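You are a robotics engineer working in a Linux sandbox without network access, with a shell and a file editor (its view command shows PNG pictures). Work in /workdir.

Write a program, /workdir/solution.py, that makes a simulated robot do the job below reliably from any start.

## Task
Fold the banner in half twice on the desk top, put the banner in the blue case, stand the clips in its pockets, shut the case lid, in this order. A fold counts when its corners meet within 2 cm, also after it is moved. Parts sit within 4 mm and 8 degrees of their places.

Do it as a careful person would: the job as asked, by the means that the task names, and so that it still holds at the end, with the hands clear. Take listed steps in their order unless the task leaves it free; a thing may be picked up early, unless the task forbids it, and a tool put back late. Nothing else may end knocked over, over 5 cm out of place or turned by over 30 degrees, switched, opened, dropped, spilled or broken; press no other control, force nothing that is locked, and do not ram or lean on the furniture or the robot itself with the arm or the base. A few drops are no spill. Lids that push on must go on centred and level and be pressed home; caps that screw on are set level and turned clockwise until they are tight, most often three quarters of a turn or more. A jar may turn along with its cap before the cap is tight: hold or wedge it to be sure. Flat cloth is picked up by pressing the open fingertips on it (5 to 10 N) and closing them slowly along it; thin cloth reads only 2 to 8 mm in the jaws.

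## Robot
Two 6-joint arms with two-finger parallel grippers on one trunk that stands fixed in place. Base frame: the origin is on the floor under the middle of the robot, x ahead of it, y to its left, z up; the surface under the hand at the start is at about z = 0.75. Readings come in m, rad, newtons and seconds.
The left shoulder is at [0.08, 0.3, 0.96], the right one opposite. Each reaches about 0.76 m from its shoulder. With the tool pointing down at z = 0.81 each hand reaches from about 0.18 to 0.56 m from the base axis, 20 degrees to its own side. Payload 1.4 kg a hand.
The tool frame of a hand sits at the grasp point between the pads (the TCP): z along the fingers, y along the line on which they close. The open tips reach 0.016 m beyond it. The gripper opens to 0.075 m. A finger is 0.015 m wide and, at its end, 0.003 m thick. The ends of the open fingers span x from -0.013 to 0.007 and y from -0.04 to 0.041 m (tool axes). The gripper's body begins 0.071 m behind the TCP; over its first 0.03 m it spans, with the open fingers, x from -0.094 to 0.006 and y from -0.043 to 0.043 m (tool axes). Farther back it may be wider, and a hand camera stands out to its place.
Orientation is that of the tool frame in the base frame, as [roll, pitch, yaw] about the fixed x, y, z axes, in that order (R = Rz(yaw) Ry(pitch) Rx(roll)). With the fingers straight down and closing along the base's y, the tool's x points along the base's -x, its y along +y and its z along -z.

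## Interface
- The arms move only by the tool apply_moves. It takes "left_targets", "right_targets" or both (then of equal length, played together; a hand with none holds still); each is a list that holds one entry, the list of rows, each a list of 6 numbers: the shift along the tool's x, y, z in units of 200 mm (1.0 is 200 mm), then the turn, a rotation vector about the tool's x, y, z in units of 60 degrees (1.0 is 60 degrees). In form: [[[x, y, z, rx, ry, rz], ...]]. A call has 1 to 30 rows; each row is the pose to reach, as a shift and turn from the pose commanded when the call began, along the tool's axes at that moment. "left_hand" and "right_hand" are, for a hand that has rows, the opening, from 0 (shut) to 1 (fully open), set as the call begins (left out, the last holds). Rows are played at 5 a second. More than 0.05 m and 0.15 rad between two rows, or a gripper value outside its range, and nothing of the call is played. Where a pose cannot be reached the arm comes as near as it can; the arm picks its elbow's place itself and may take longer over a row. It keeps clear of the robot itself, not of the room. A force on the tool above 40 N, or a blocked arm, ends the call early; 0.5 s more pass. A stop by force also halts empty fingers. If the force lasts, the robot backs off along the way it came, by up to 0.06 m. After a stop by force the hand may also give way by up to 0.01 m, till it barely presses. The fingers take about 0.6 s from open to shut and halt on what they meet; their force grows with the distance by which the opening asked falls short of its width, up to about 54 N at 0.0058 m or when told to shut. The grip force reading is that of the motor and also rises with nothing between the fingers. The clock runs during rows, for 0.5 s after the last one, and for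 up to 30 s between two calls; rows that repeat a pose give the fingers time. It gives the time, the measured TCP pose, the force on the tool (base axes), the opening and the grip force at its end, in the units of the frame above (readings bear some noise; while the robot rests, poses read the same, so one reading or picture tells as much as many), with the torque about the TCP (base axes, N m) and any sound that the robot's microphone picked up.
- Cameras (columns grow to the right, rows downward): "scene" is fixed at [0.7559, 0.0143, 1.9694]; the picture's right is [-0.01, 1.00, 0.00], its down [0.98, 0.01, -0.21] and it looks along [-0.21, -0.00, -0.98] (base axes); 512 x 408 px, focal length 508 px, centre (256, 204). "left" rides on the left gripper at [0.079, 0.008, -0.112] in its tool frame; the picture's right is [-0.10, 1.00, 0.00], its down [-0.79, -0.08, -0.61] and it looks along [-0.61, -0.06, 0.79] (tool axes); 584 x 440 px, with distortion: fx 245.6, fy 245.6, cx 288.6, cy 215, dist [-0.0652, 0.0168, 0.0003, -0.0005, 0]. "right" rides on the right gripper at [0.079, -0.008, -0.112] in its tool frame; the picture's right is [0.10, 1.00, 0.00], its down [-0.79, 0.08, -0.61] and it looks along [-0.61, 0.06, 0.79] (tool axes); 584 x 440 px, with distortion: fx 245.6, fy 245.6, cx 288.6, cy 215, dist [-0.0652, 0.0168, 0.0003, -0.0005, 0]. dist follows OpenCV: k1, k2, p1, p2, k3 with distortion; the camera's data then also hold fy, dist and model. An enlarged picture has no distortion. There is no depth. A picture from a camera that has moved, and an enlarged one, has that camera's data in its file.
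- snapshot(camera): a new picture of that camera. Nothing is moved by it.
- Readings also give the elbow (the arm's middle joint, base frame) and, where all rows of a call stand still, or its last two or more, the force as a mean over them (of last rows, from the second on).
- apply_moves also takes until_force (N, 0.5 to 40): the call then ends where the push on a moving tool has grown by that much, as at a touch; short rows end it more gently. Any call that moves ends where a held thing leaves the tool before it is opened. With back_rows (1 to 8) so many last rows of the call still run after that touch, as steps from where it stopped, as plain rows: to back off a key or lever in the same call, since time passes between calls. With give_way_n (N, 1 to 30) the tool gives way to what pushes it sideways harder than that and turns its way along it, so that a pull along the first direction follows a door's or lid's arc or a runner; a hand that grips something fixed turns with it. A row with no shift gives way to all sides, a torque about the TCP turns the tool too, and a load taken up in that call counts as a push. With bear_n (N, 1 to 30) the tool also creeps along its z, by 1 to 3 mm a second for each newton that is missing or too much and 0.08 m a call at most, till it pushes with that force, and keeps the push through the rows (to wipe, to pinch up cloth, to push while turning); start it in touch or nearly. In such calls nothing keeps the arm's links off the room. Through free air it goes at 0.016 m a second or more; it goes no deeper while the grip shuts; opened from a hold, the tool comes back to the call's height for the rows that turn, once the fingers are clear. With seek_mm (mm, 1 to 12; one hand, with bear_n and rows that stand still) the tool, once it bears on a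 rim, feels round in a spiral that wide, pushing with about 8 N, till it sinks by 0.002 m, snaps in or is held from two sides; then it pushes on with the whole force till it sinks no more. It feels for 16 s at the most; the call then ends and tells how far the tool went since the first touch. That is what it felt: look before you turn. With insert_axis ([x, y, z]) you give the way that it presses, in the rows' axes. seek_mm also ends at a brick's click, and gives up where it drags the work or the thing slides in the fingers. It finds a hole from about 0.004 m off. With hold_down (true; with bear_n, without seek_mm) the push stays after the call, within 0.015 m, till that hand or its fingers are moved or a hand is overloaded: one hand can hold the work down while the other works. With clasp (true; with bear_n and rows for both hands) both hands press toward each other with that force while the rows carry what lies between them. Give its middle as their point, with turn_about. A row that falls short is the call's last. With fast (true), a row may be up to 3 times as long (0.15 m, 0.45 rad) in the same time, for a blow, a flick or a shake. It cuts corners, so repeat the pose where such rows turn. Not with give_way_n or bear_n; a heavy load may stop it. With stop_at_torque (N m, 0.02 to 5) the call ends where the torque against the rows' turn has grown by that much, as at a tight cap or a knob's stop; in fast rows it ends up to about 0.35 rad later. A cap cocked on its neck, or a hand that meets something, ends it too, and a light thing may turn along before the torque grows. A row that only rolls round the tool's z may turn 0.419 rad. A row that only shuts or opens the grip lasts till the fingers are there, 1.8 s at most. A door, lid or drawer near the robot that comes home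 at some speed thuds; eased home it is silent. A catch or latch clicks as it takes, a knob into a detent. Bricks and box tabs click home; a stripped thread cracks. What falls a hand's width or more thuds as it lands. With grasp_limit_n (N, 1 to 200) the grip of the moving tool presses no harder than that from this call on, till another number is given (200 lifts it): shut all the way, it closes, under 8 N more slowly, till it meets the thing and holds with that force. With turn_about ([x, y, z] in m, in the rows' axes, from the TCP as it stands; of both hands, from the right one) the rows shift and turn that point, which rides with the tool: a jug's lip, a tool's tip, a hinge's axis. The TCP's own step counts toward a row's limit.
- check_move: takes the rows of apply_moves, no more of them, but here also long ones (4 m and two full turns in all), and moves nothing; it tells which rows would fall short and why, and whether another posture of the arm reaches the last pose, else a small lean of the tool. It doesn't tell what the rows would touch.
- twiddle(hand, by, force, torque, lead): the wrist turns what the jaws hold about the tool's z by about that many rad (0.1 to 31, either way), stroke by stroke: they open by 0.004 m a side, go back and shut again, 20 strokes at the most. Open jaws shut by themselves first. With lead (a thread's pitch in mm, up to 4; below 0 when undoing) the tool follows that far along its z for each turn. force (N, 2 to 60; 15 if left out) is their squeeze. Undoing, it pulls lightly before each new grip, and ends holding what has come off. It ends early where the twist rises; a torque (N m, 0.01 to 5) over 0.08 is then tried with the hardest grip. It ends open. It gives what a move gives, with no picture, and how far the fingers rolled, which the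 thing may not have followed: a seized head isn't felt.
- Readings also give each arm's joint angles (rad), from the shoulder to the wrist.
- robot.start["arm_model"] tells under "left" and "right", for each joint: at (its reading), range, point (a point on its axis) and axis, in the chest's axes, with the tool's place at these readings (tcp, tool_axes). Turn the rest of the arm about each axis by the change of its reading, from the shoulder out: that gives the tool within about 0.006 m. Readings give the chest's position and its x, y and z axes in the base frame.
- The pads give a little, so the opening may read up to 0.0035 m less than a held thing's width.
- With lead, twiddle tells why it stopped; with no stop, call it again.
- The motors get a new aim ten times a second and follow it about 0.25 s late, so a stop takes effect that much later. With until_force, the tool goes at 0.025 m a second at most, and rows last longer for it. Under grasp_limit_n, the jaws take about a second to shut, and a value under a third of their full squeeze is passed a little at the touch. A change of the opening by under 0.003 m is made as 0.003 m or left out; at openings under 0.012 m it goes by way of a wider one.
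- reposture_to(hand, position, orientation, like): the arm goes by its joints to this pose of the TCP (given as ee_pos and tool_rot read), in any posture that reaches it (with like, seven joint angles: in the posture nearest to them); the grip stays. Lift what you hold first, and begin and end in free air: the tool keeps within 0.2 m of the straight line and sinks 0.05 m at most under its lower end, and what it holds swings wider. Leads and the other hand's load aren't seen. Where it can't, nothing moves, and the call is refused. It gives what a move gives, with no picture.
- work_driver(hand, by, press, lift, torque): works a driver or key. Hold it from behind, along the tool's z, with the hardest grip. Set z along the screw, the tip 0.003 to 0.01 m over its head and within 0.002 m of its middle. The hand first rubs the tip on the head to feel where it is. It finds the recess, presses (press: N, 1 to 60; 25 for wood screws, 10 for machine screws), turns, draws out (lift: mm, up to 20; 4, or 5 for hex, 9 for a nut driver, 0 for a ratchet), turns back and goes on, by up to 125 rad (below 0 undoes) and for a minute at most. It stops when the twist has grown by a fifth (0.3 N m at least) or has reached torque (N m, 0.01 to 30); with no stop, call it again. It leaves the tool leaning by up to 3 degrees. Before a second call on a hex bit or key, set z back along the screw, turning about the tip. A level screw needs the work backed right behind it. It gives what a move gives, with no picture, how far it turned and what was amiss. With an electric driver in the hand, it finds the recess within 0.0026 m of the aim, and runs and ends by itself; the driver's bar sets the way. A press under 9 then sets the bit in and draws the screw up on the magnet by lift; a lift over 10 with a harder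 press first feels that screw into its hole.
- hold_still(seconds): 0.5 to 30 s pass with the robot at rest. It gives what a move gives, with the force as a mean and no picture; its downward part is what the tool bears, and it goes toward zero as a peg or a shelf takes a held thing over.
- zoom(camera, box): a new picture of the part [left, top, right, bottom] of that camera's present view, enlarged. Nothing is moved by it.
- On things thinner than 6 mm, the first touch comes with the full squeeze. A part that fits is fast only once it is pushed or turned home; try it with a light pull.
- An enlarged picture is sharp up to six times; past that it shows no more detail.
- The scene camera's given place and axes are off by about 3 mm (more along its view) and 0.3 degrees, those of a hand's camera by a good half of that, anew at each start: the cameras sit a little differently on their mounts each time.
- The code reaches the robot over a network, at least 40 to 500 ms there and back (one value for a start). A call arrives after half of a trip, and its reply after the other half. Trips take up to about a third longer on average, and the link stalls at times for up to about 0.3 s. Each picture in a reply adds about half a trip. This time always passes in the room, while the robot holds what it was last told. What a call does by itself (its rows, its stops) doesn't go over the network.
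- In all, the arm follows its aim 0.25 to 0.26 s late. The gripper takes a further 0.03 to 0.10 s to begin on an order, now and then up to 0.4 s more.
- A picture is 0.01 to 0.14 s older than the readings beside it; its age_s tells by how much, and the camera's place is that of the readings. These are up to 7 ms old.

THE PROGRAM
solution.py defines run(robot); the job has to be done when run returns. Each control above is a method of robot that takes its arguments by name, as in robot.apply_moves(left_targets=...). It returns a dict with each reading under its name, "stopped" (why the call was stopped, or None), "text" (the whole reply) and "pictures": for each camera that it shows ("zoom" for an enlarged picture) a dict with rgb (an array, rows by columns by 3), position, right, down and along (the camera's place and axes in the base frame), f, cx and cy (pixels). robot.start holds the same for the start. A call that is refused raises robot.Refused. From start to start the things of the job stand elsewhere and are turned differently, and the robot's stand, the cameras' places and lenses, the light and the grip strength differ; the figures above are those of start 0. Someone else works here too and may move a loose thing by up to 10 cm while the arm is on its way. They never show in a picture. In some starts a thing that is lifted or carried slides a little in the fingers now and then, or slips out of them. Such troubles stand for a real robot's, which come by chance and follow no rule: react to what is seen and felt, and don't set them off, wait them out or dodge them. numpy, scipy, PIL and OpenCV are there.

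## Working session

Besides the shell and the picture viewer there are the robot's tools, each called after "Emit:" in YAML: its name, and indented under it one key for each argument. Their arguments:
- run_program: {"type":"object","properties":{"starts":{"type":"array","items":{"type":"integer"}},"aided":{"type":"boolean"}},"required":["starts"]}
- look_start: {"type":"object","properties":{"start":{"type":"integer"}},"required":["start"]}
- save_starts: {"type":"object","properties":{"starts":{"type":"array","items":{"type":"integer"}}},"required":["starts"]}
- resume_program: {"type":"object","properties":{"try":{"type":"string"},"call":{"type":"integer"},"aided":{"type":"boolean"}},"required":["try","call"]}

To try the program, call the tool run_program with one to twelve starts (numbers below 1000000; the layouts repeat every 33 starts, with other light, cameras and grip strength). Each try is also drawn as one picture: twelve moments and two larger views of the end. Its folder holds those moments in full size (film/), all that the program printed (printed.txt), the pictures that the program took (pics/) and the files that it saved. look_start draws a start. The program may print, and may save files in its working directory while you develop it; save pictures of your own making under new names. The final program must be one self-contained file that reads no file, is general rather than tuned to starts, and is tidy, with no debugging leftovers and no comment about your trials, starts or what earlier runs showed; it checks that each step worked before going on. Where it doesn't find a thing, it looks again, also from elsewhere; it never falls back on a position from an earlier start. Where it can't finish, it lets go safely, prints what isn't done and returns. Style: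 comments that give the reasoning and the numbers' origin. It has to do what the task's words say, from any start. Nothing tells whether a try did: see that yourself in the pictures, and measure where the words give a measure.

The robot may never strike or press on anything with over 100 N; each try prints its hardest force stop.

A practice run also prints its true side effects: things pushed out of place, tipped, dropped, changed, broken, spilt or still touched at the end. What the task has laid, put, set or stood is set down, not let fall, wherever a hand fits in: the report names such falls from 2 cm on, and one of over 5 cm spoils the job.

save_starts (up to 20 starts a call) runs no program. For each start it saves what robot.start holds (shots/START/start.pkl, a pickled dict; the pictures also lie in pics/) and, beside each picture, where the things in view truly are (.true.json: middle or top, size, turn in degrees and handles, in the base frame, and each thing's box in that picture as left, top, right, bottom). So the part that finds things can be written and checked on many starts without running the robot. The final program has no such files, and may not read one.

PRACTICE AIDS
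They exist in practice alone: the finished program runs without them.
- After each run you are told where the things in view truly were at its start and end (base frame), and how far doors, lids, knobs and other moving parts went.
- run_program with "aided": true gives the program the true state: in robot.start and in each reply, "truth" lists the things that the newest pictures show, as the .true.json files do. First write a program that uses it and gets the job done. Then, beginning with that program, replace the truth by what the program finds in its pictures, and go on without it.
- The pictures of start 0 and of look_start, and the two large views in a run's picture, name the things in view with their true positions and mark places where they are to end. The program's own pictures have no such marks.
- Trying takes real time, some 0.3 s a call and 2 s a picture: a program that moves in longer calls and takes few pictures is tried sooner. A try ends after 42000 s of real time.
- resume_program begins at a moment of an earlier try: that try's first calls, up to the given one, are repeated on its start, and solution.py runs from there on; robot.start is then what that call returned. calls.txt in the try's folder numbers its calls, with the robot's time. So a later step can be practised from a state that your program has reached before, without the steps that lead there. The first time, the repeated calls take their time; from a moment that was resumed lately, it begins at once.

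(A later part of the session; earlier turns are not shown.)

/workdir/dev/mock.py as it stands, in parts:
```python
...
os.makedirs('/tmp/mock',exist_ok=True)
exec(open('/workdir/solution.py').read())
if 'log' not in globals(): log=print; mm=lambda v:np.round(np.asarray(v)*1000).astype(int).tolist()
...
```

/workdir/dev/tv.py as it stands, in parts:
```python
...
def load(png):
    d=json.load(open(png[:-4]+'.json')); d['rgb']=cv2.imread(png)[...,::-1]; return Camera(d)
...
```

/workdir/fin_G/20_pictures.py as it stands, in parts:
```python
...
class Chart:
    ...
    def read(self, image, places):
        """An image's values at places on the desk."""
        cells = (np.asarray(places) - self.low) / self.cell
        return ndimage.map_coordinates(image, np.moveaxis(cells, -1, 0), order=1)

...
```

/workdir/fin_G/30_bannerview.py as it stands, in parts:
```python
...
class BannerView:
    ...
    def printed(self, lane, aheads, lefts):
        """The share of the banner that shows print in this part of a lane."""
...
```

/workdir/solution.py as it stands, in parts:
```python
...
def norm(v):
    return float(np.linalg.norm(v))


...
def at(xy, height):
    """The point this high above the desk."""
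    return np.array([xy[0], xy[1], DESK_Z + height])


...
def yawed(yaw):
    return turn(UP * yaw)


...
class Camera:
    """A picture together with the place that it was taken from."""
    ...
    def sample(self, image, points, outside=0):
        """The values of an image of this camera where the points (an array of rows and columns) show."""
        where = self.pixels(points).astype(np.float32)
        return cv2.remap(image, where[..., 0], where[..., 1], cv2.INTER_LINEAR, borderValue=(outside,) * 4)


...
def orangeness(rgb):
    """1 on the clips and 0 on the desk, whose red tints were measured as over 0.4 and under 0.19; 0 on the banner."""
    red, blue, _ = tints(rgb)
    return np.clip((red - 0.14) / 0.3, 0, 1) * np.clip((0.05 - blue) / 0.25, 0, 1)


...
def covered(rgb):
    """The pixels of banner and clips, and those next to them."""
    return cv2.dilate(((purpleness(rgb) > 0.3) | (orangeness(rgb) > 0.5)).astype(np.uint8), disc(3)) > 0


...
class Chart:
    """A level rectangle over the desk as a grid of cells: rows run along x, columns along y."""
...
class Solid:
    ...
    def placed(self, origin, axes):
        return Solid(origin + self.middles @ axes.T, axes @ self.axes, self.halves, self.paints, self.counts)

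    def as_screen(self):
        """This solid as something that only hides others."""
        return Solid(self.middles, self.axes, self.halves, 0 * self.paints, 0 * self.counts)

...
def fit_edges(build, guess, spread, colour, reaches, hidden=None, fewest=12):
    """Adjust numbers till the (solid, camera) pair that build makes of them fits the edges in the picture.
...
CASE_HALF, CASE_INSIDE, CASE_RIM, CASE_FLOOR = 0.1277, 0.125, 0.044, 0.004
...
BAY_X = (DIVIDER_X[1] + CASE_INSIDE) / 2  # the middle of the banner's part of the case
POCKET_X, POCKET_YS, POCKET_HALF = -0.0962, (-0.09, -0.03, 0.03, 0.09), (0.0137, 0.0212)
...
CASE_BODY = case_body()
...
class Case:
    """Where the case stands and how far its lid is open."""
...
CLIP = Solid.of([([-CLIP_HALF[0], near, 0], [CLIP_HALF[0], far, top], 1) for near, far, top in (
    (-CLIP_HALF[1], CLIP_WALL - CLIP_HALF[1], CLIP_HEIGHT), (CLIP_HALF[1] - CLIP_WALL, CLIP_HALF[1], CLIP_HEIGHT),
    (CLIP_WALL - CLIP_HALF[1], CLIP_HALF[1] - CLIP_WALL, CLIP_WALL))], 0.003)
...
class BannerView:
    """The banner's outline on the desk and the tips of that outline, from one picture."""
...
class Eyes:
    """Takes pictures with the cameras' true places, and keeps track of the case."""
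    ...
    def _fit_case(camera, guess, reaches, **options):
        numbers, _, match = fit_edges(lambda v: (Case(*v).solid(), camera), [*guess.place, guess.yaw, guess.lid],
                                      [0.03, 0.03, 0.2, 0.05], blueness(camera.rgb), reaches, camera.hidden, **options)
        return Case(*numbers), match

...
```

Emit:
run_program:
  starts: [199,202,205,208,211,214,217,220,223,226]
  aided: false

```text
start 199: the program ran to its end; ended at 1450 s after 850 calls; force stops 1, the hardest at 40 N; side effects: none; picture: runs/056_start199/film.png
truly, at the start (base frame, m): banner middle [0.502, 0.054, 0.767], its own corners [[0.371, 0.095, 0.752], [0.44, 0.039, 0.752], [0.577, 0.075, 0.751], [0.599, 0.141, 0.752]], 26% lying open; desk top top [0.535, 0.01, 0.75], turned -90.0 degrees; banner case top [0.466, -0.315, 0.754], turned -90.0 degrees; orange banner clip middle [0.315, 0.32, 0.765], turned 0.0 degrees; orange banner clip middle [0.495, 0.275, 0.765], turned 41.0 degrees; orange banner clip middle [0.507, 0.459, 0.765], turned 25.0 degrees; orange banner clip middle [0.372, 0.443, 0.765], turned -131.0 degrees; case lid middle [0.601, -0.315, 0.924], turned to 105.0 degrees (shut 0.0, open 105.0); blue case middle [0.435, -0.315, 0.772], turned -90.0 degrees
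truly, at the end (base frame, m): desk top top [0.535, 0.01, 0.75], turned -90.0 degrees; banner case top [0.466, -0.315, 0.754], turned -90.0 degrees; orange banner clip middle [0.34, -0.404, 0.769], turned 90.0 degrees; case lid middle [0.433, -0.315, 0.797], turned to -0.0 degrees (shut 0.0, open 105.0); blue case middle [0.435, -0.315, 0.772], turned -90.0 degrees
truly, parts that move: case lid turns from 0 (shut) to 105 (open) degrees: 105 at the start, -0 to 105 on the way, -0 at the end; right cable flap turns from 0 (shut) to 100 (open) degrees: -0 at the start, -0 to -0 on the way, -0 at the end
   67 s  Shaking the banner out.
  258 s  Turning the banner over to smooth it.
  306 s  Turning the banner over to smooth it.
  333 s  Turning the banner over to smooth it.
  382 s  Turning the banner over to smooth it.
  429 s  The banner lies flat.
  476 s  The first fold is made.
  604 s  The second fold did not come to lie square.
  609 s  Shaking the banner out.
  863 s  Turning the banner over to smooth it.
  910 s  Turning the banner over to smooth it.
  954 s  Turning the banner over to smooth it.
 1002 s  The banner lies flat.
 1044 s  The first fold is made.
 1172 s  The second fold is made.
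 1194 s  The banner lies in the case, neatly folded: by its outline, the corners are 6 mm apart.
 1408 s  The clips stand in the pockets.
 1450 s  The lid is shut.
The job is done.

start 202: the program ran to its end; ended at 733 s after 455 calls; force stops 0; side effects: none; picture: runs/056_start202/film.png
truly, at the start (base frame, m): banner middle [0.518, 0.002, 0.77], its own corners [[0.384, 0.037, 0.776], [0.457, -0.007, 0.75], [0.636, -0.019, 0.751], [0.621, 0.103, 0.752]], 25% lying open; desk top top [0.585, -0.14, 0.75], turned -90.0 degrees; banner case top [0.516, -0.465, 0.754], turned -90.0 degrees; orange banner clip middle [0.538, 0.104, 0.765], turned 60.0 degrees; orange banner clip middle [0.405, 0.137, 0.765], turned 7.0 degrees; orange banner clip middle [0.371, 0.272, 0.765], turned 7.0 degrees; orange banner clip middle [0.447, 0.213, 0.765], turned -106.0 degrees; case lid middle [0.651, -0.465, 0.924], turned to 105.0 degrees (shut 0.0, open 105.0); blue case middle [0.485, -0.465, 0.772], turned -90.0 degrees; sheet of paper middle [0.47, 0.672, 0.75], its own corners [[0.583, 0.815, 0.75], [0.373, 0.826, 0.75], [0.357, 0.529, 0.75], [0.567, 0.518, 0.75]], 100% lying open
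truly, at the end (base frame, m): desk top top [0.585, -0.14, 0.75], turned -90.0 degrees; banner case top [0.514, -0.465, 0.754], turned -90.0 degrees; orange banner clip middle [0.388, -0.555, 0.769], turned 91.0 degrees; case lid middle [0.481, -0.465, 0.797], turned to -0.0 degrees (shut 0.0, open 105.0); blue case middle [0.484, -0.465, 0.772], turned -90.0 degrees; sheet of paper middle [0.47, 0.672, 0.75], its own corners [[0.583, 0.815, 0.75], [0.373, 0.826, 0.75], [0.357, 0.529, 0.75], [0.567, 0.518, 0.75]], 100% lying open
truly, parts that move: case lid turns from 0 (shut) to 105 (open) degrees: 105 at the start, -0 to 105 on the way, -0 at the end; right cable flap turns from 0 (shut) to 100 (open) degrees: -0 at the start, -0 to -0 on the way, -0 at the end
   83 s  Shaking the banner out.
  230 s  Turning the banner over to smooth it.
  274 s  Turning the banner over to smooth it.
  316 s  The banner lies flat.
  356 s  The first fold is made.
  472 s  The second fold is made.
  494 s  The banner lies in the case, neatly folded: by its outline, the corners are 3 mm apart.
  700 s  The clips stand in the pockets.
  733 s  The lid is shut.
The job is done.

start 205: the program ran to its end; ended at 869 s after 567 calls; force stops 0; side effects: none; picture: runs/056_start205/film.png
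truly, at the start (base frame, m): banner middle [0.59, 0.12, 0.768], its own corners [[0.455, 0.172, 0.764], [0.521, 0.113, 0.752], [0.703, 0.124, 0.751], [0.7, 0.203, 0.751]], 29% lying open; desk top top [0.535, 0.01, 0.75], turned -90.0 degrees; banner case top [0.466, -0.315, 0.754], turned -90.0 degrees; orange banner clip middle [0.304, 0.394, 0.765], turned 3.0 degrees; orange banner clip middle [0.606, 0.417, 0.765], turned -67.0 degrees; orange banner clip middle [0.298, 0.315, 0.765], turned -77.0 degrees; orange banner clip middle [0.426, 0.386, 0.765], turned 152.0 degrees; case lid middle [0.601, -0.315, 0.924], turned to 105.0 degrees (shut 0.0, open 105.0); blue case middle [0.435, -0.315, 0.772], turned -90.0 degrees
truly, at the end (base frame, m): desk top top [0.535, 0.01, 0.75], turned -90.0 degrees; banner case top [0.466, -0.315, 0.754], turned -90.0 degrees; orange banner clip middle [0.34, -0.404, 0.769], turned 89.0 degrees; case lid middle [0.434, -0.315, 0.797], turned to -0.0 degrees (shut 0.0, open 105.0); blue case middle [0.436, -0.315, 0.772], turned -90.0 degrees
truly, parts that move: case lid turns from 0 (shut) to 105 (open) degrees: 105 at the start, -0 to 105 on the way, -0 at the end; right cable flap turns from 0 (shut) to 100 (open) degrees: -0 at the start, -0 to -0 on the way, -0 at the end; earbud case lid turns from 0 (shut) to 100 (open) degrees: -0 at the start, -0 to -0 on the way, -0 at the end
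   81 s  Shaking the banner out.
  233 s  Shaking the banner out.
  427 s  Turning the banner over to smooth it.
  468 s  The banner lies flat.
  507 s  The first fold is made.
  625 s  The second fold is made.
  644 s  The banner lies in the case, neatly folded: by its outline, the corners are 3 mm apart.
  838 s  The clips stand in the pockets.
  869 s  The lid is shut.
The job is done.

start 208: the program ran to its end; ended at 985 s after 633 calls; force stops 1, the hardest at 40 N; side effects: none; picture: runs/056_start208/film.png
truly, at the start (base frame, m): banner middle [0.577, 0.201, 0.773], its own corners [[0.451, 0.269, 0.766], [0.519, 0.205, 0.751], [0.685, 0.155, 0.763], [0.591, 0.252, 0.796]], 22% lying open; desk top top [0.585, 0.06, 0.75], turned -90.0 degrees; banner case top [0.516, -0.265, 0.754], turned -90.0 degrees; orange banner clip middle [0.564, 0.467, 0.765], turned -133.0 degrees; orange banner clip middle [0.546, 0.291, 0.765], turned -87.0 degrees; orange banner clip middle [0.536, 0.391, 0.765], turned 101.0 degrees; orange banner clip middle [0.431, 0.424, 0.765], turned -120.0 degrees; case lid middle [0.651, -0.265, 0.924], turned to 105.0 degrees (shut 0.0, open 105.0); blue case middle [0.485, -0.265, 0.772], turned -90.0 degrees
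truly, at the end (base frame, m): desk top top [0.585, 0.06, 0.75], turned -90.0 degrees; banner case top [0.516, -0.265, 0.754], turned -90.0 degrees; orange banner clip middle [0.389, -0.175, 0.769], turned 89.0 degrees; case lid middle [0.483, -0.265, 0.797], turned to -0.0 degrees (shut 0.0, open 105.0)
truly, parts that move: case lid turns from 0 (shut) to 105 (open) degrees: 105 at the start, -0 to 105 on the way, -0 at the end; right cable flap turns from 0 (shut) to 100 (open) degrees: -0 at the start, -0 to -0 on the way, -0 at the end
  119 s  Shaking the banner out.
  225 s  Turning the banner over to smooth it.
  269 s  The banner lies flat.
  307 s  The first fold is askew.
  328 s  Shaking the banner out.
  506 s  Turning the banner over to smooth it.
  531 s  Turning the banner over to smooth it.
  584 s  The banner lies flat.
  622 s  The first fold is made.
  735 s  The second fold is made.
  755 s  The banner lies in the case, neatly folded: by its outline, the corners are 5 mm apart.
  949 s  The clips stand in the pockets.
  984 s  The lid is shut.
The job is done.

start 211: the program ran to its end; ended at 780 s after 477 calls; force stops 0; side effects: none; picture: runs/056_start211/film.png
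truly, at the start (base frame, m): banner middle [0.577, 0.269, 0.772], its own corners [[0.463, 0.358, 0.768], [0.511, 0.295, 0.751], [0.641, 0.271, 0.751], [0.55, 0.27, 0.801]], 23% lying open; desk top top [0.535, 0.21, 0.75], turned -90.0 degrees; banner case top [0.466, -0.115, 0.754], turned -90.0 degrees; orange banner clip middle [0.415, 0.672, 0.765], turned 101.0 degrees; orange banner clip middle [0.465, 0.528, 0.765], turned 62.0 degrees; orange banner clip middle [0.305, 0.642, 0.765], turned 136.0 degrees; orange banner clip middle [0.424, 0.595, 0.765], turned -1.0 degrees; case lid middle [0.601, -0.115, 0.924], turned to 105.0 degrees (shut 0.0, open 105.0); blue case middle [0.435, -0.115, 0.772], turned -90.0 degrees; place card middle [0.35, -0.64, 0.751], turned -85.0 degrees
truly, at the end (base frame, m): desk top top [0.535, 0.21, 0.75], turned -90.0 degrees; banner case top [0.466, -0.115, 0.754], turned -90.0 degrees; orange banner clip middle [0.34, -0.026, 0.769], turned -91.0 degrees; case lid middle [0.433, -0.115, 0.797], turned to -0.0 degrees (shut 0.0, open 105.0); place card middle [0.35, -0.64, 0.751], turned -85.0 degrees
truly, parts that move: case lid turns from 0 (shut) to 105 (open) degrees: 105 at the start, -0 to 105 on the way, -0 at the end; right cable flap turns from 0 (shut) to 100 (open) degrees: -0 at the start, -0 to -0 on the way, -0 at the end
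   69 s  Shaking the banner out.
  118 s  Shaking the banner out.
  266 s  Turning the banner over to smooth it.
  314 s  Turning the banner over to smooth it.
  360 s  The banner lies flat.
  402 s  The first fold is made.
  523 s  The second fold is made.
  544 s  The banner lies in the case, neatly folded: by its outline, the corners are 3 mm apart.
  750 s  The clips stand in the pockets.
  779 s  The lid is shut.
The job is done.

start 214: the program ran to its end; ended at 901 s after 562 calls; force stops 0; side effects: none; picture: runs/056_start214/film.png
truly, at the start (base frame, m): banner middle [0.549, -0.15, 0.768], its own corners [[0.43, -0.039, 0.76], [0.481, -0.119, 0.752], [0.619, -0.169, 0.751], [0.628, -0.154, 0.779]], 30% lying open; desk top top [0.535, -0.19, 0.75], turned -90.0 degrees; banner case top [0.466, -0.515, 0.754], turned -90.0 degrees; orange banner clip middle [0.374, 0.218, 0.765], turned 79.0 degrees; orange banner clip middle [0.294, 0.238, 0.765], turned 21.0 degrees; orange banner clip middle [0.278, 0.095, 0.765], turned -92.0 degrees; orange banner clip middle [0.437, 0.115, 0.765], turned 17.0 degrees; case lid middle [0.601, -0.515, 0.924], turned to 105.0 degrees (shut 0.0, open 105.0); blue case middle [0.435, -0.515, 0.772], turned -90.0 degrees; sheet of paper middle [0.42, 0.622, 0.75], its own corners [[0.533, 0.765, 0.75], [0.323, 0.776, 0.75], [0.307, 0.479, 0.75], [0.517, 0.468, 0.75]], 100% lying open; sheet of paper middle [0.505, 0.653, 0.751], its own corners [[0.66, 0.559, 0.75], [0.646, 0.768, 0.75], [0.35, 0.747, 0.751], [0.364, 0.538, 0.751]], 100% lying open; wipes canister middle [0.795, 0.492, 0.963], turned 57.0 degrees
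truly, at the end (base frame, m): desk top top [0.535, -0.19, 0.75], turned -90.0 degrees; banner case top [0.465, -0.515, 0.754], turned -90.0 degrees; orange banner clip middle [0.34, -0.604, 0.769], turned 91.0 degrees; case lid middle [0.432, -0.515, 0.797], turned to -0.0 degrees (shut 0.0, open 105.0); blue case middle [0.435, -0.515, 0.772], turned -90.0 degrees; sheet of paper middle [0.42, 0.622, 0.75], its own corners [[0.533, 0.765, 0.75], [0.323, 0.776, 0.75], [0.307, 0.479, 0.75], [0.517, 0.468, 0.75]], 100% lying open
truly, parts that move: case lid turns from 0 (shut) to 105 (open) degrees: 105 at the start, -0 to 105 on the way, -0 at the end; right cable flap turns from 0 (shut) to 100 (open) degrees: -0 at the start, -0 to -0 on the way, -0 at the end
   67 s  Shaking the banner out.
  235 s  Shaking the banner out.
  406 s  Turning the banner over to smooth it.
  448 s  Turning the banner over to smooth it.
  489 s  The banner lies flat.
  530 s  The first fold is made.
  642 s  The second fold is made.
  665 s  The banner lies in the case, neatly folded: by its outline, the corners are 3 mm apart.
  865 s  The clips stand in the pockets.
  900 s  The lid is shut.
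The job is done.

start 217: the program ran to its end; ended at 786 s after 481 calls; force stops 0; side effects: none; picture: runs/056_start217/film.png
truly, at the start (base frame, m): banner middle [0.52, 0.064, 0.771], its own corners [[0.412, 0.157, 0.77], [0.446, 0.093, 0.751], [0.608, 0.02, 0.751], [0.574, 0.14, 0.773]], 26% lying open; desk top top [0.535, 0.01, 0.75], turned -90.0 degrees; banner case top [0.466, -0.315, 0.754], turned -90.0 degrees; orange banner clip middle [0.416, 0.341, 0.765], turned -92.0 degrees; orange banner clip middle [0.636, 0.265, 0.765], turned 28.0 degrees; orange banner clip middle [0.359, 0.422, 0.765], turned -17.0 degrees; orange banner clip middle [0.545, 0.392, 0.765], turned -166.0 degrees; case lid middle [0.601, -0.315, 0.924], turned to 105.0 degrees (shut 0.0, open 105.0); blue case middle [0.435, -0.315, 0.772], turned -90.0 degrees
truly, at the end (base frame, m): desk top top [0.535, 0.01, 0.75], turned -90.0 degrees; banner case top [0.467, -0.317, 0.754], turned -91.0 degrees; orange banner clip middle [0.34, -0.404, 0.769], turned 90.0 degrees; case lid middle [0.435, -0.316, 0.797], turned to -0.0 degrees (shut 0.0, open 105.0); blue case middle [0.437, -0.316, 0.772], turned -91.0 degrees
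truly, parts that move: case lid turns from 0 (shut) to 105 (open) degrees: 105 at the start, -0 to 105 on the way, -0 at the end; right cable flap turns from 0 (shut) to 100 (open) degrees: -0 at the start, -0 to -0 on the way, -0 at the end; canister flap turns from 0 (shut) to 130 (open) degrees: -0 at the start, -0 to -0 on the way, -0 at the end
   84 s  Shaking the banner out.
  238 s  Turning the banner over to smooth it.
  289 s  The banner lies flat.
  334 s  The first fold is made.
  378 s  The fingers did not get both layers for the second fold.
  521 s  The second fold is made.
  542 s  The banner lies in the case, neatly folded: by its outline, the corners are 5 mm apart.
  756 s  The clips stand in the pockets.
  786 s  The lid is shut.
The job is done.

start 220: the program ran to its end; ended at 916 s after 542 calls; force stops 0; side effects: none; picture: runs/056_start220/film.png
truly, at the start (base frame, m): banner middle [0.576, 0.241, 0.776], its own corners [[0.449, 0.252, 0.764], [0.527, 0.222, 0.751], [0.679, 0.235, 0.751], [0.529, 0.251, 0.796]], 20% lying open; desk top top [0.585, 0.11, 0.75], turned -90.0 degrees; banner case top [0.516, -0.215, 0.754], turned -90.0 degrees; orange banner clip middle [0.548, 0.368, 0.765], turned -28.0 degrees; orange banner clip middle [0.51, 0.431, 0.765], turned 24.0 degrees; orange banner clip middle [0.391, 0.423, 0.765], turned 112.0 degrees; orange banner clip middle [0.683, 0.386, 0.765], turned 155.0 degrees; case lid middle [0.651, -0.215, 0.924], turned to 105.0 degrees (shut 0.0, open 105.0); blue case middle [0.485, -0.215, 0.772], turned -90.0 degrees; sheet of paper middle [0.47, 0.922, 0.75], its own corners [[0.583, 1.065, 0.75], [0.373, 1.076, 0.75], [0.357, 0.779, 0.75], [0.567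, 0.768, 0.75]], 100% lying open
truly, at the end (base frame, m): desk top top [0.585, 0.11, 0.75], turned -90.0 degrees; banner case top [0.516, -0.215, 0.754], turned -90.0 degrees; orange banner clip middle [0.39, -0.124, 0.769], turned -90.0 degrees; case lid middle [0.484, -0.215, 0.797], turned to -0.0 degrees (shut 0.0, open 105.0); place card middle [0.4, -0.74, 0.751], turned -85.0 degrees
truly, parts that move: case lid turns from 0 (shut) to 105 (open) degrees: 105 at the start, -0 to 105 on the way, -0 at the end; right cable flap turns from 0 (shut) to 100 (open) degrees: -0 at the start, -0 to -0 on the way, -0 at the end
  108 s  Shaking the banner out.
  142 s  Shaking the banner out.
  309 s  Turning the banner over to smooth it.
  361 s  Turning the banner over to smooth it.
  409 s  Turning the banner over to smooth it.
  456 s  The banner lies flat.
  498 s  The first fold is made.
  644 s  The second fold is made.
  663 s  The banner lies in the case, neatly folded: by its outline, the corners are 5 mm apart.
  874 s  The clips stand in the pockets.
  916 s  The lid is shut.
The job is done.

start 223: the program ran to its end; ended at 778 s after 484 calls; force stops 0; side effects: none; picture: runs/056_start223/film.png
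truly, at the start (base frame, m): banner middle [0.464, 0.173, 0.767], its own corners [[0.341, 0.253, 0.765], [0.407, 0.184, 0.752], [0.567, 0.149, 0.751], [0.47, 0.186, 0.788]], 28% lying open; desk top top [0.485, 0.06, 0.75], turned -90.0 degrees; banner case top [0.416, -0.265, 0.754], turned -90.0 degrees; orange banner clip middle [0.309, 0.467, 0.765], turned 144.0 degrees; orange banner clip middle [0.372, 0.279, 0.765], turned -51.0 degrees; orange banner clip middle [0.502, 0.327, 0.765], turned -53.0 degrees; orange banner clip middle [0.52, 0.458, 0.765], turned 37.0 degrees; case lid middle [0.551, -0.265, 0.924], turned to 105.0 degrees (shut 0.0, open 105.0); blue case middle [0.385, -0.265, 0.772], turned -90.0 degrees; sheet of paper middle [0.37, 0.872, 0.75], its own corners [[0.483, 1.015, 0.75], [0.273, 1.026, 0.75], [0.257, 0.729, 0.75], [0.467, 0.718, 0.75]], 100% lying open; sheet of paper middle [0.455, 0.903, 0.751], its own corners [[0.61, 0.809, 0.75], [0.596, 1.018, 0.75], [0.3, 0.997, 0.751], [0.314, 0.788, 0.751]], 100% lying open
truly, at the end (base frame, m): desk top top [0.485, 0.06, 0.75], turned -90.0 degrees; banner case top [0.417, -0.265, 0.754], turned -90.0 degrees; orange banner clip middle [0.292, -0.175, 0.769], turned -91.0 degrees; case lid middle [0.384, -0.264, 0.797], turned to -0.0 degrees (shut 0.0, open 105.0); blue case middle [0.386, -0.264, 0.772], turned -90.0 degrees; place card middle [0.3, -0.79, 0.751], turned -85.0 degrees
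truly, parts that move: case lid turns from 0 (shut) to 105 (open) degrees: 105 at the start, -0 to 105 on the way, -0 at the end; right cable flap turns from 0 (shut) to 100 (open) degrees: -0 at the start, -0 to -0 on the way, -0 at the end; canister flap turns from 0 (shut) to 130 (open) degrees: -0 at the start, -0 to -0 on the way, -0 at the end
   69 s  Shaking the banner out.
  178 s  Turning the banner over to smooth it.
  223 s  Turning the banner over to smooth it.
  267 s  Turning the banner over to smooth it.
  289 s  Turning the banner over to smooth it.
  332 s  The banner lies flat.
  376 s  The first fold is made.
  516 s  The second fold is made.
  536 s  The banner lies in the case, neatly folded: by its outline, the corners are 4 mm apart.
  740 s  The clips stand in the pockets.
  778 s  The lid is shut.
The job is done.

start 226: the program ran to its end; ended at 702 s after 456 calls; force stops 0; side effects: none; picture: runs/056_start226/film.png
truly, at the start (base frame, m): banner middle [0.469, 0.1, 0.773], its own corners [[0.355, 0.179, 0.762], [0.417, 0.109, 0.752], [0.559, 0.096, 0.751], [0.432, 0.12, 0.784]], 21% lying open; desk top top [0.485, 0.06, 0.75], turned -90.0 degrees; banner case top [0.416, -0.265, 0.754], turned -90.0 degrees; orange banner clip middle [0.554, 0.244, 0.765], turned 91.0 degrees; orange banner clip middle [0.5, 0.42, 0.765], turned -89.0 degrees; orange banner clip middle [0.649, 0.501, 0.765], turned -61.0 degrees; orange banner clip middle [0.295, 0.5, 0.765], turned 74.0 degrees; case lid middle [0.551, -0.265, 0.924], turned to 105.0 degrees (shut 0.0, open 105.0); blue case middle [0.385, -0.265, 0.772], turned -90.0 degrees; sheet of paper middle [0.37, 0.872, 0.75], its own corners [[0.483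, 1.015, 0.75], [0.273, 1.026, 0.75], [0.257, 0.729, 0.75], [0.467, 0.718, 0.75]], 100% lying open; sheet of paper middle [0.455, 0.903, 0.751], its own corners [[0.61, 0.809, 0.75], [0.596, 1.018, 0.75], [0.3, 0.997, 0.751], [0.314, 0.788, 0.751]], 100% lying open
truly, at the end (base frame, m): desk top top [0.485, 0.06, 0.75], turned -90.0 degrees; banner case top [0.418, -0.264, 0.754], turned -91.0 degrees; orange banner clip middle [0.294, -0.173, 0.769], turned -91.0 degrees; case lid middle [0.386, -0.264, 0.797], turned to -0.0 degrees (shut 0.0, open 105.0); blue case middle [0.388, -0.264, 0.772], turned -91.0 degrees; place card middle [0.3, -0.79, 0.751], turned -85.0 degrees
truly, parts that move: case lid turns from 0 (shut) to 105 (open) degrees: 105 at the start, -0 to 105 on the way, -0 at the end; right cable flap turns from 0 (shut) to 100 (open) degrees: -0 at the start, -0 to -0 on the way, -0 at the end
   64 s  Shaking the banner out.
  176 s  Turning the banner over to smooth it.
  218 s  The banner lies flat.
  258 s  The first fold is made.
  318 s  The fingers did not get both layers for the second fold.
  454 s  The second fold is made.
  474 s  The banner lies in the case, neatly folded: by its outline, the corners are 4 mm apart.
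  668 s  The clips stand in the pockets.
  702 s  The lid is shut.
The job is done.
```

```bash
cd /workdir; cmp solution.py runs/056_start199/solution.py && echo same; grep -n "^PATIENCE" solution.py; ls runs/056_start202 runs/056_start202/film; ls runs/056_start202/pics | wc -l; ls runs/056_start202/pics | tail -12; sed -n '1,3p;296,312p' runs/056_start202/calls.txt | cut -c1-170; cat runs/056_start202/pics/$(ls runs/056_start202/pics | grep zoom.json | tail -1)
```

```text
same
1811:PATIENCE, WALL_PATIENCE = 3600, 8000
runs/056_start202:
calls.txt
film
film.png
pics
printed.txt
solution.py

runs/056_start202/film:
00_0s.png
01_31s.png
02_56s.png
03_95s.png
04_138s.png
05_169s.png
06_239s.png
07_301s.png
08_424s.png
09_588s.png
10_654s.png
11_733s.png
192
482_zoom.json
482_zoom.png
483_zoom.json
483_zoom.png
485_right.json
485_right.png
488_right.json
488_right.png
499_zoom.json
499_zoom.png
506_zoom.json
506_zoom.png
1 2.0 s apply_moves
2 2.2 s snapshot
3 3.2 s zoom
296 474.6 s apply_moves
297 476.5 s apply_moves
298 483.2 s apply_moves
299 487.6 s apply_moves
300 489.0 s apply_moves
301 490.3 s apply_moves
302 491.6 s apply_moves
303 493.9 s apply_moves
304 494.0 s zoom
305 494.3 s zoom
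306 494.6 s zoom
307 494.9 s zoom
308 495.1 s zoom
309 497.5 s apply_moves
310 497.6 s snapshot
311 499.0 s apply_moves
312 500.3 s apply_moves
{"position": [0.2304, -0.1971, 1.9782], "right": [0.22, -0.9755, 0.0], "down": [-0.9624, -0.217, -0.1635], "along": [0.1595, 0.036, -0.9865], "f": 1138.4, "cx": -36.5, "cy": 167.1, "age_s": 0.113}
```

View /workdir/runs/056_start202/film.png

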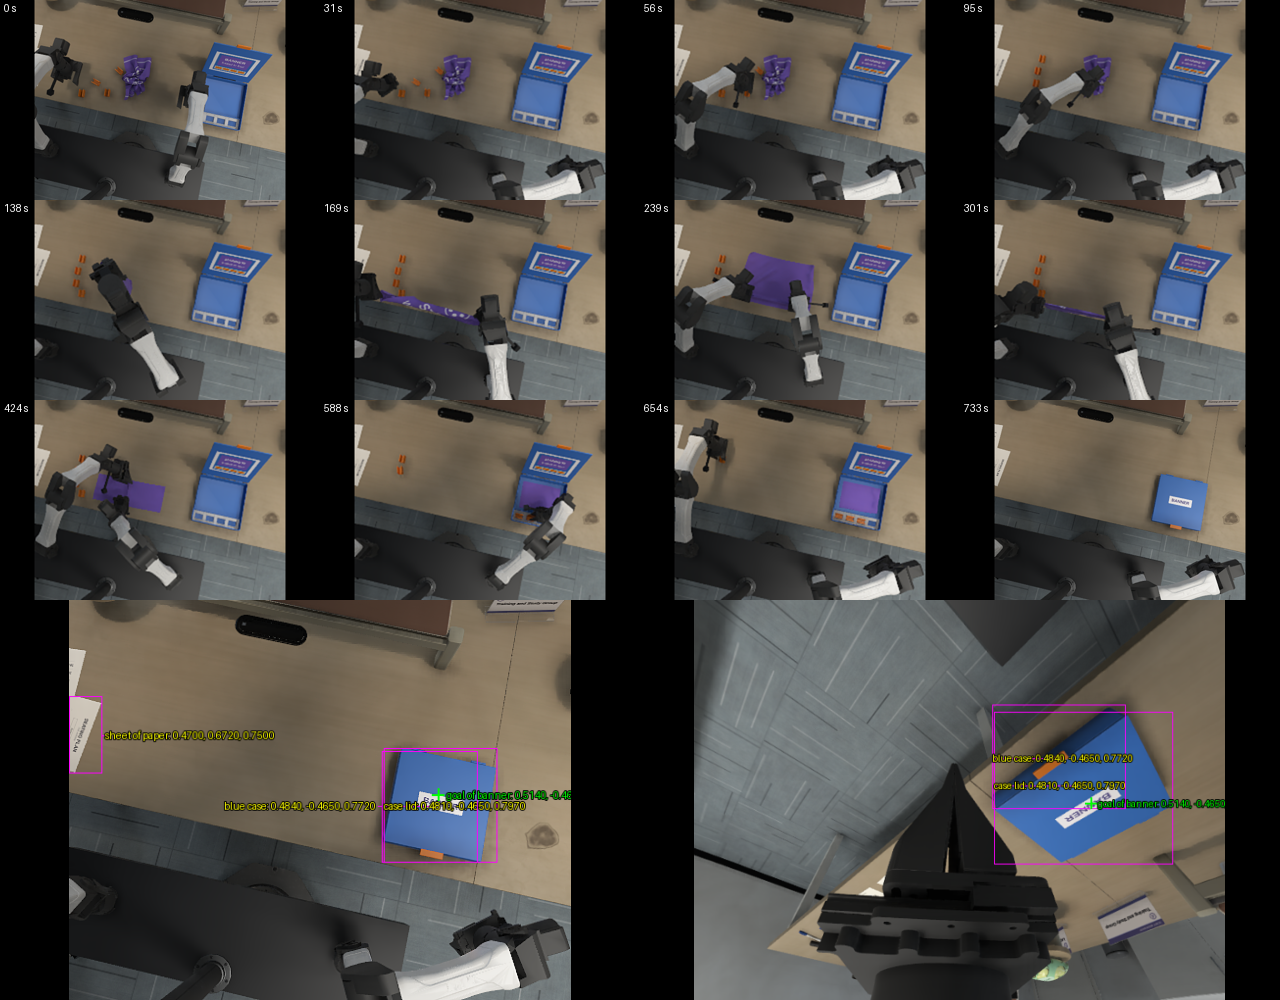

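```bash
cd /workdir; cat > dev/judge.py <<'EOF'
import glob, re, json, cv2, numpy as np
rows=[]
for d in sorted(glob.glob('/workdir/runs/056_start*')):
    calls=[l.split() for l in open(d+'/calls.txt') if l[0].isdigit()]
    zt=[float(c[1]) for c in calls if c[3]=='zoom']
    zs=sorted(glob.glob(d+'/pics/*_zoom.png'),key=lambda f:int(f.split('/')[-1].split('_')[0]))
    P=open(d+'/printed.txt').read()
    tc=float(re.search(r'(\d+) s  The clips stand',P)[1]); ts=float(re.findall(r'(\d+) s  The banner lies in',P)[-1])
    n=min(len(zt),len(zs)); pairs=list(zip(zt[-n:],zs[-n:]))
    near=[(t,f.split('/')[-1]) for t,f in pairs if abs(t-tc)<1.6]
    print(d[-3:],len(zt),len(zs),tc,near,ts,[(t,f.split('/')[-1]) for t,f in pairs if abs(t-ts)<1.2])
EOF
python3 dev/judge.py
```

```text
199 104 104 1408.0 [(1408.6, '883_zoom.png'), (1409.0, '884_zoom.png'), (1409.5, '885_zoom.png')] 1194.0 [(1194.4, '753_zoom.png'), (1194.8, '754_zoom.png')]
202 60 60 700.0 [(700.4, '480_zoom.png'), (700.7, '481_zoom.png'), (701.3, '482_zoom.png'), (701.5, '483_zoom.png')] 494.0 [(494.0, '347_zoom.png'), (494.3, '348_zoom.png'), (494.6, '349_zoom.png'), (494.9, '350_zoom.png'), (495.1, '351_zoom.png')]
205 65 65 838.0 [(838.3, '597_zoom.png'), (838.5, '598_zoom.png'), (838.8, '599_zoom.png'), (838.9, '600_zoom.png')] 644.0 [(643.8, '466_zoom.png'), (644.0, '467_zoom.png'), (644.2, '468_zoom.png'), (644.4, '469_zoom.png'), (644.5, '470_zoom.png')]
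208 86 86 949.0 [(949.3, '660_zoom.png'), (949.5, '661_zoom.png'), (949.9, '662_zoom.png'), (950.0, '663_zoom.png')] 755.0 [(754.6, '530_zoom.png'), (754.9, '531_zoom.png'), (755.1, '532_zoom.png'), (755.4, '533_zoom.png'), (755.5, '534_zoom.png')]
211 64 64 750.0 [(750.3, '504_zoom.png'), (750.7, '505_zoom.png'), (751.2, '506_zoom.png'), (751.4, '507_zoom.png')] 544.0 [(544.0, '372_zoom.png'), (544.4, '373_zoom.png'), (544.7, '374_zoom.png'), (545.1, '375_zoom.png')]
214 68 68 865.0 [(864.9, '587_zoom.png'), (865.1, '588_zoom.png'), (865.5, '589_zoom.png'), (865.7, '590_zoom.png')] 665.0 [(665.1, '456_zoom.png'), (665.4, '457_zoom.png'), (665.6, '458_zoom.png'), (665.9, '459_zoom.png'), (666.1, '460_zoom.png')]
217 62 62 756.0 [(755.9, '509_zoom.png'), (756.3, '510_zoom.png'), (756.8, '511_zoom.png'), (757.1, '512_zoom.png')] 542.0 [(542.3, '377_zoom.png'), (542.7, '378_zoom.png'), (543.1, '379_zoom.png')]
220 74 74 874.0 [(873.8, '568_zoom.png'), (874.2, '569_zoom.png'), (874.7, '570_zoom.png'), (875.1, '571_zoom.png')] 663.0 [(663.6, '437_zoom.png'), (664.1, '438_zoom.png')]
223 67 67 740.0 [(740.6, '504_zoom.png'), (741.0, '505_zoom.png'), (741.3, '506_zoom.png'), (741.5, '507_zoom.png')] 536.0 [(536.4, '372_zoom.png'), (536.8, '373_zoom.png'), (537.1, '374_zoom.png')]
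226 63 63 668.0 [(668.7, '479_zoom.png'), (669.0, '480_zoom.png'), (669.3, '481_zoom.png'), (669.5, '482_zoom.png')] 474.0 [(474.3, '347_zoom.png'), (474.5, '348_zoom.png'), (474.8, '349_zoom.png'), (475.0, '350_zoom.png'), (475.1, '351_zoom.png')]
```

```bash
cd /workdir; cat > dev/judge2.py <<'EOF'
import json, cv2, numpy as np
exec(open('/workdir/solution.py').read())
R={199:(883,.435,-.315),202:(480,.484,-.465),205:(597,.436,-.315),208:(660,.485,-.265),211:(504,.435,-.115),214:(587,.435,-.515),217:(509,.437,-.316),220:(568,.485,-.215),223:(504,.386,-.264),226:(479,.388,-.264)}
tiles=[]
for s,(n,x,y) in R.items():
    f=f'/workdir/runs/056_start{s}/pics/{n}_zoom'; p=json.load(open(f+'.json')); p['rgb']=cv2.imread(f+'.png')[...,::-1].copy()
    cam=Camera(p); cam.hidden=np.zeros(cam.rgb.shape[:2],bool); c=np.array([x,y])
    v=BannerView(cam,c-[.1,.14],c+[.135,.14],.008); (_,_),(a,b),_=cv2.minAreaRect((v.line*1000).astype(np.float32))
    print(s,'packet outline mm',round(min(a,b)),round(max(a,b)),'middle off the bay',np.round((v.middle-c-[BAY_X,0])*1000))
    ch=Chart(c-.15,c+.15,.012,.00075); im=np.ascontiguousarray(np.clip(cam.sample(cam.rgb,ch.points)[::-1,::-1,::-1]*1.3,0,255).astype(np.uint8))[:400,:400].copy()
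    cv2.putText(im,str(s),(4,20),0,.7,(0,255,255),2); cv2.line(im,(70,12),(70+27,12),(0,0,255),3); tiles.append(im)
tiles+=[np.zeros_like(tiles[0])]*2
cv2.imwrite('/workdir/v/G_cases.png',np.vstack([np.hstack(tiles[k:k+4]) for k in (0,4,8)]))
EOF
python3 dev/judge2.py
```

```text
199 packet outline mm 153 209 middle off the bay [4. 4.]
202 packet outline mm 150 210 middle off the bay [-3. -2.]
205 packet outline mm 150 210 middle off the bay [-10.  11.]
208 packet outline mm 151 212 middle off the bay [-5. -1.]
211 packet outline mm 150 207 middle off the bay [-10.  11.]
214 packet outline mm 150 207 middle off the bay [  3. -17.]
217 packet outline mm 150 212 middle off the bay [-11.   1.]
220 packet outline mm 152 210 middle off the bay [-6. -2.]
223 packet outline mm 150 208 middle off the bay [-2. -1.]
226 packet outline mm 151 213 middle off the bay [  1. -15.]
```

View /workdir/v/G_cases.png

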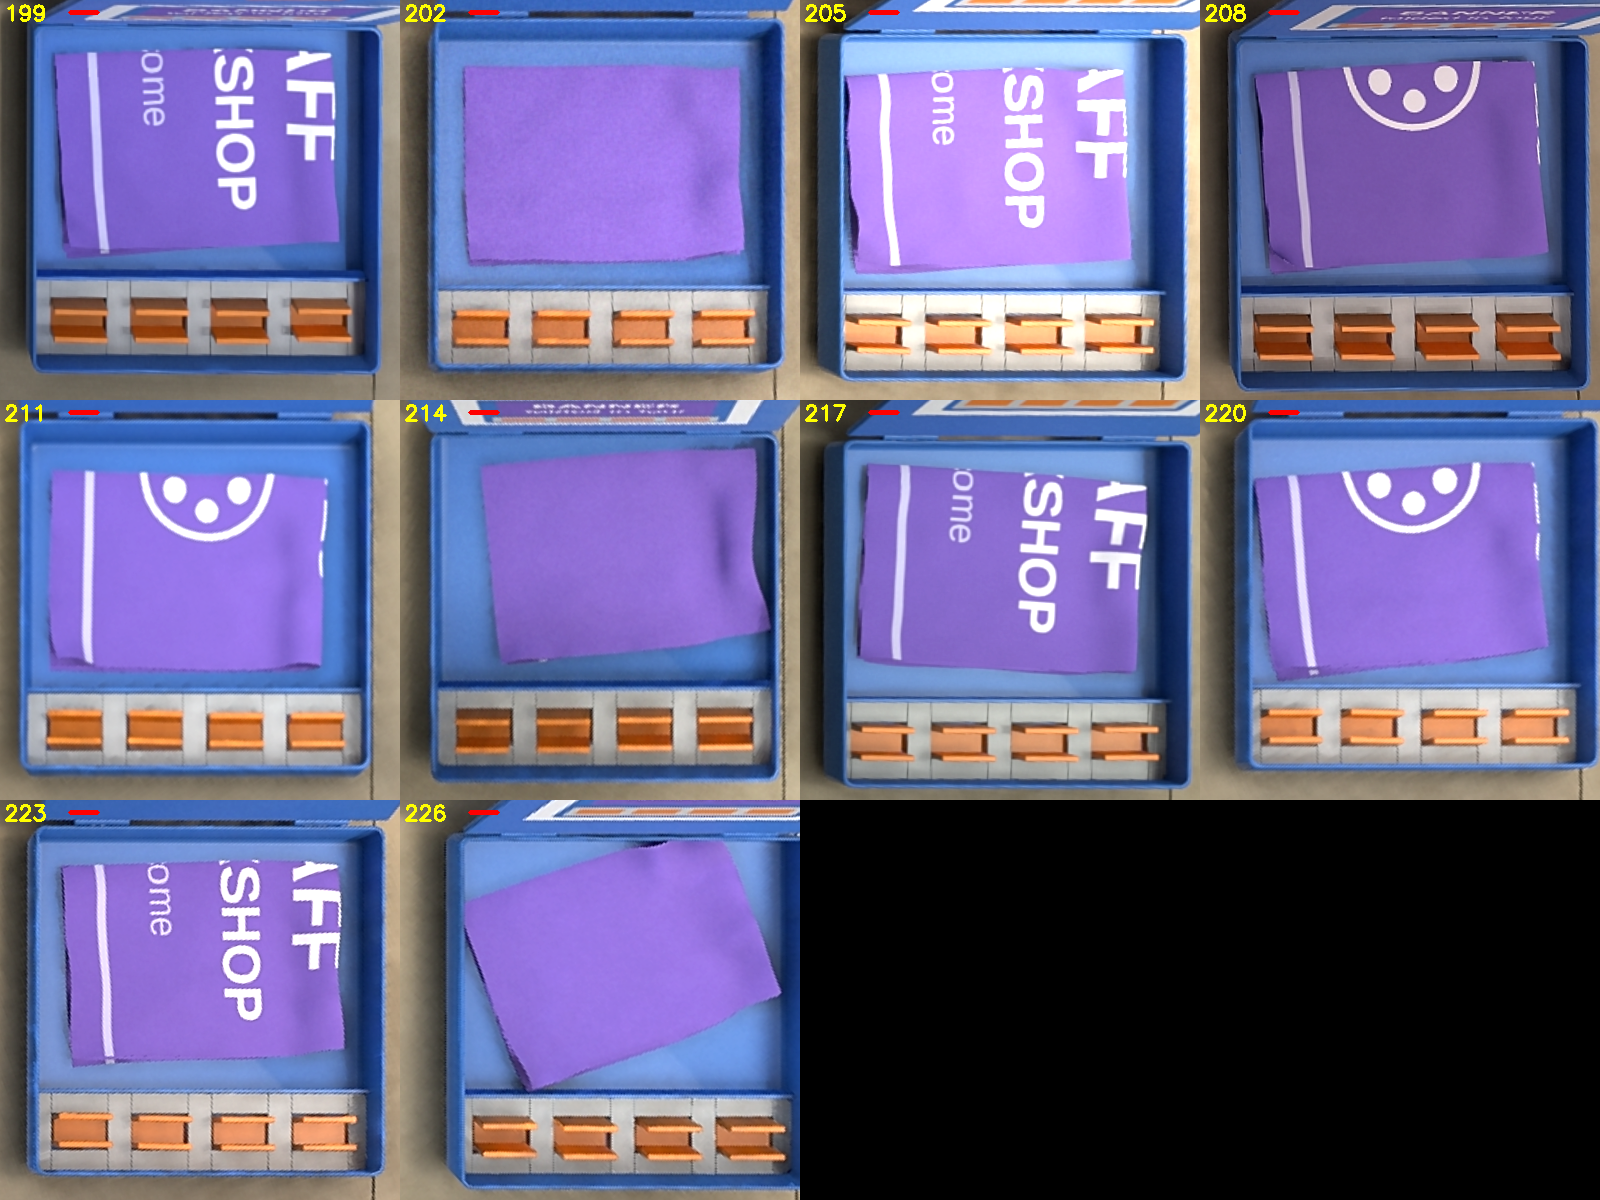

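```bash
cd /workdir; cat > dev/judge3.py <<'EOF'
import json, glob, re as _r
exec(open('/workdir/solution.py').read())
R={199:(883,.435,-.315),202:(480,.484,-.465),205:(597,.436,-.315),208:(660,.485,-.265),211:(504,.435,-.115),214:(587,.435,-.515),217:(509,.437,-.316),220:(568,.485,-.215),223:(504,.386,-.264),226:(479,.388,-.264)}
def load(f):
    p=json.load(open(f[:-4]+'.json')); p['rgb']=cv2.imread(f)[...,::-1].copy(); c=Camera(p); c.hidden=np.zeros(c.rgb.shape[:2],bool); return c
tiles=[]
for s,(n,x,y) in R.items():
    d=f'/workdir/runs/056_start{s}'
    cam=load(f'{d}/pics/{n}_zoom.png'); plain=copy(cam); plain.hidden=covered(cam.rgb)
    case,_=Eyes._fit_case(plain,Case(x,y,0),(12,6,3)); o,ax=at(case.place,0),yawed(case.yaw); screen=CASE_BODY.placed(o,ax).as_screen(); offs=[]
    for k in POCKET_YS:
        off,_,m=fit_edges(lambda f:(CLIP.placed(o+ax@[POCKET_X+f[0],k+f[1],CASE_FLOOR],ax@yawed(np.pi/2+f[2]))+screen,cam),np.zeros(3),[.004,.004,.1],orangeness(cam.rgb),(7,4,3),cam.hidden)
        offs.append((norm(off[:2])*1000,abs(np.degrees(off[2])),m))
    offs=np.array(offs); print(s,'clips: worst mm %.1f deg %.1f, least match %.2f'%(offs[:,0].max(),offs[:,1].max(),offs[:,2].min()))
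    zt=[float(l.split()[1]) for l in open(d+'/calls.txt') if l[0].isdigit() and l.split()[3]=='zoom']
    zs=sorted(glob.glob(d+'/pics/*_zoom.png'),key=lambda f:int(f.split('/')[-1].split('_')[0])); P=open(d+'/printed.txt').read(); col=[]
    for words,rows in (('The banner lies flat',230),('The first fold is made',140)):
        t=float(_r.findall(r'(\d+) s  '+words,P)[-1]); k=min(i for i,z in enumerate(zt) if z>t-.51)
        best=None
        for f in zs[k:k+2]:
            c=load(f); v=BannerView(c,[x-.21,y+.14],[x+.36,y+.84])
            if v.found and (best is None or v.area>.9*best[1].area): best=c,v
        c,v=best; mid=(v.line.min(0)+v.line.max(0))/2; half=np.array([rows,320])*.0015/2
        im=np.clip(c.sample(c.rgb,Chart(mid-half,mid+half+.002,.002,.0015).points)[:rows,:320][::-1,::-1,::-1]*1.35,0,255).astype(np.uint8).copy(); col.append(im)
    im=np.vstack(col); cv2.putText(im,str(s),(3,14),0,.5,(0,255,255),2); tiles.append(im)
cv2.imwrite('/workdir/v/G_stages.png',np.vstack([np.hstack(tiles[k:k+5]) for k in (0,5)]))
EOF
python3 dev/judge3.py; for d in runs/056_start*; do echo $d $(cut -d' ' -f4- $d/calls.txt | sort | uniq -c | tr '\n' ';' | cut -c1-260); done
```

```text
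199 clips: worst mm 1.1 deg 0.5, least match 0.62
202 clips: worst mm 1.4 deg 1.3, least match 0.53
205 clips: worst mm 2.3 deg 2.8, least match 0.64
208 clips: worst mm 2.4 deg 1.0, least match 0.63
211 clips: worst mm 1.8 deg 4.6, least match 0.62
214 clips: worst mm 1.7 deg 2.2, least match 0.77
217 clips: worst mm 3.9 deg 1.9, least match 0.62
220 clips: worst mm 1.1 deg 1.5, least match 0.64
223 clips: worst mm 1.6 deg 1.3, least match 0.57
226 clips: worst mm 2.9 deg 4.3, least match 0.61
runs/056_start199 700 apply_moves; 14 reposture_to; 32 snapshot; 104 zoom;
runs/056_start202 358 apply_moves; 4 reposture_to; 33 snapshot; 60 zoom;
runs/056_start205 465 apply_moves; 3 reposture_to; 34 snapshot; 65 zoom;
runs/056_start208 507 apply_moves; 6 reposture_to; 34 snapshot; 86 zoom;
runs/056_start211 378 apply_moves; 3 reposture_to; 32 snapshot; 64 zoom;
runs/056_start214 460 apply_moves; 2 reposture_to; 32 snapshot; 68 zoom;
runs/056_start217 382 apply_moves; 4 reposture_to; 33 snapshot; 62 zoom;
runs/056_start220 427 apply_moves; 7 reposture_to; 34 snapshot; 74 zoom;
runs/056_start223 383 apply_moves; 2 reposture_to; 32 snapshot; 67 zoom;
runs/056_start226 359 apply_moves; 2 reposture_to; 32 snapshot; 63 zoom;
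```

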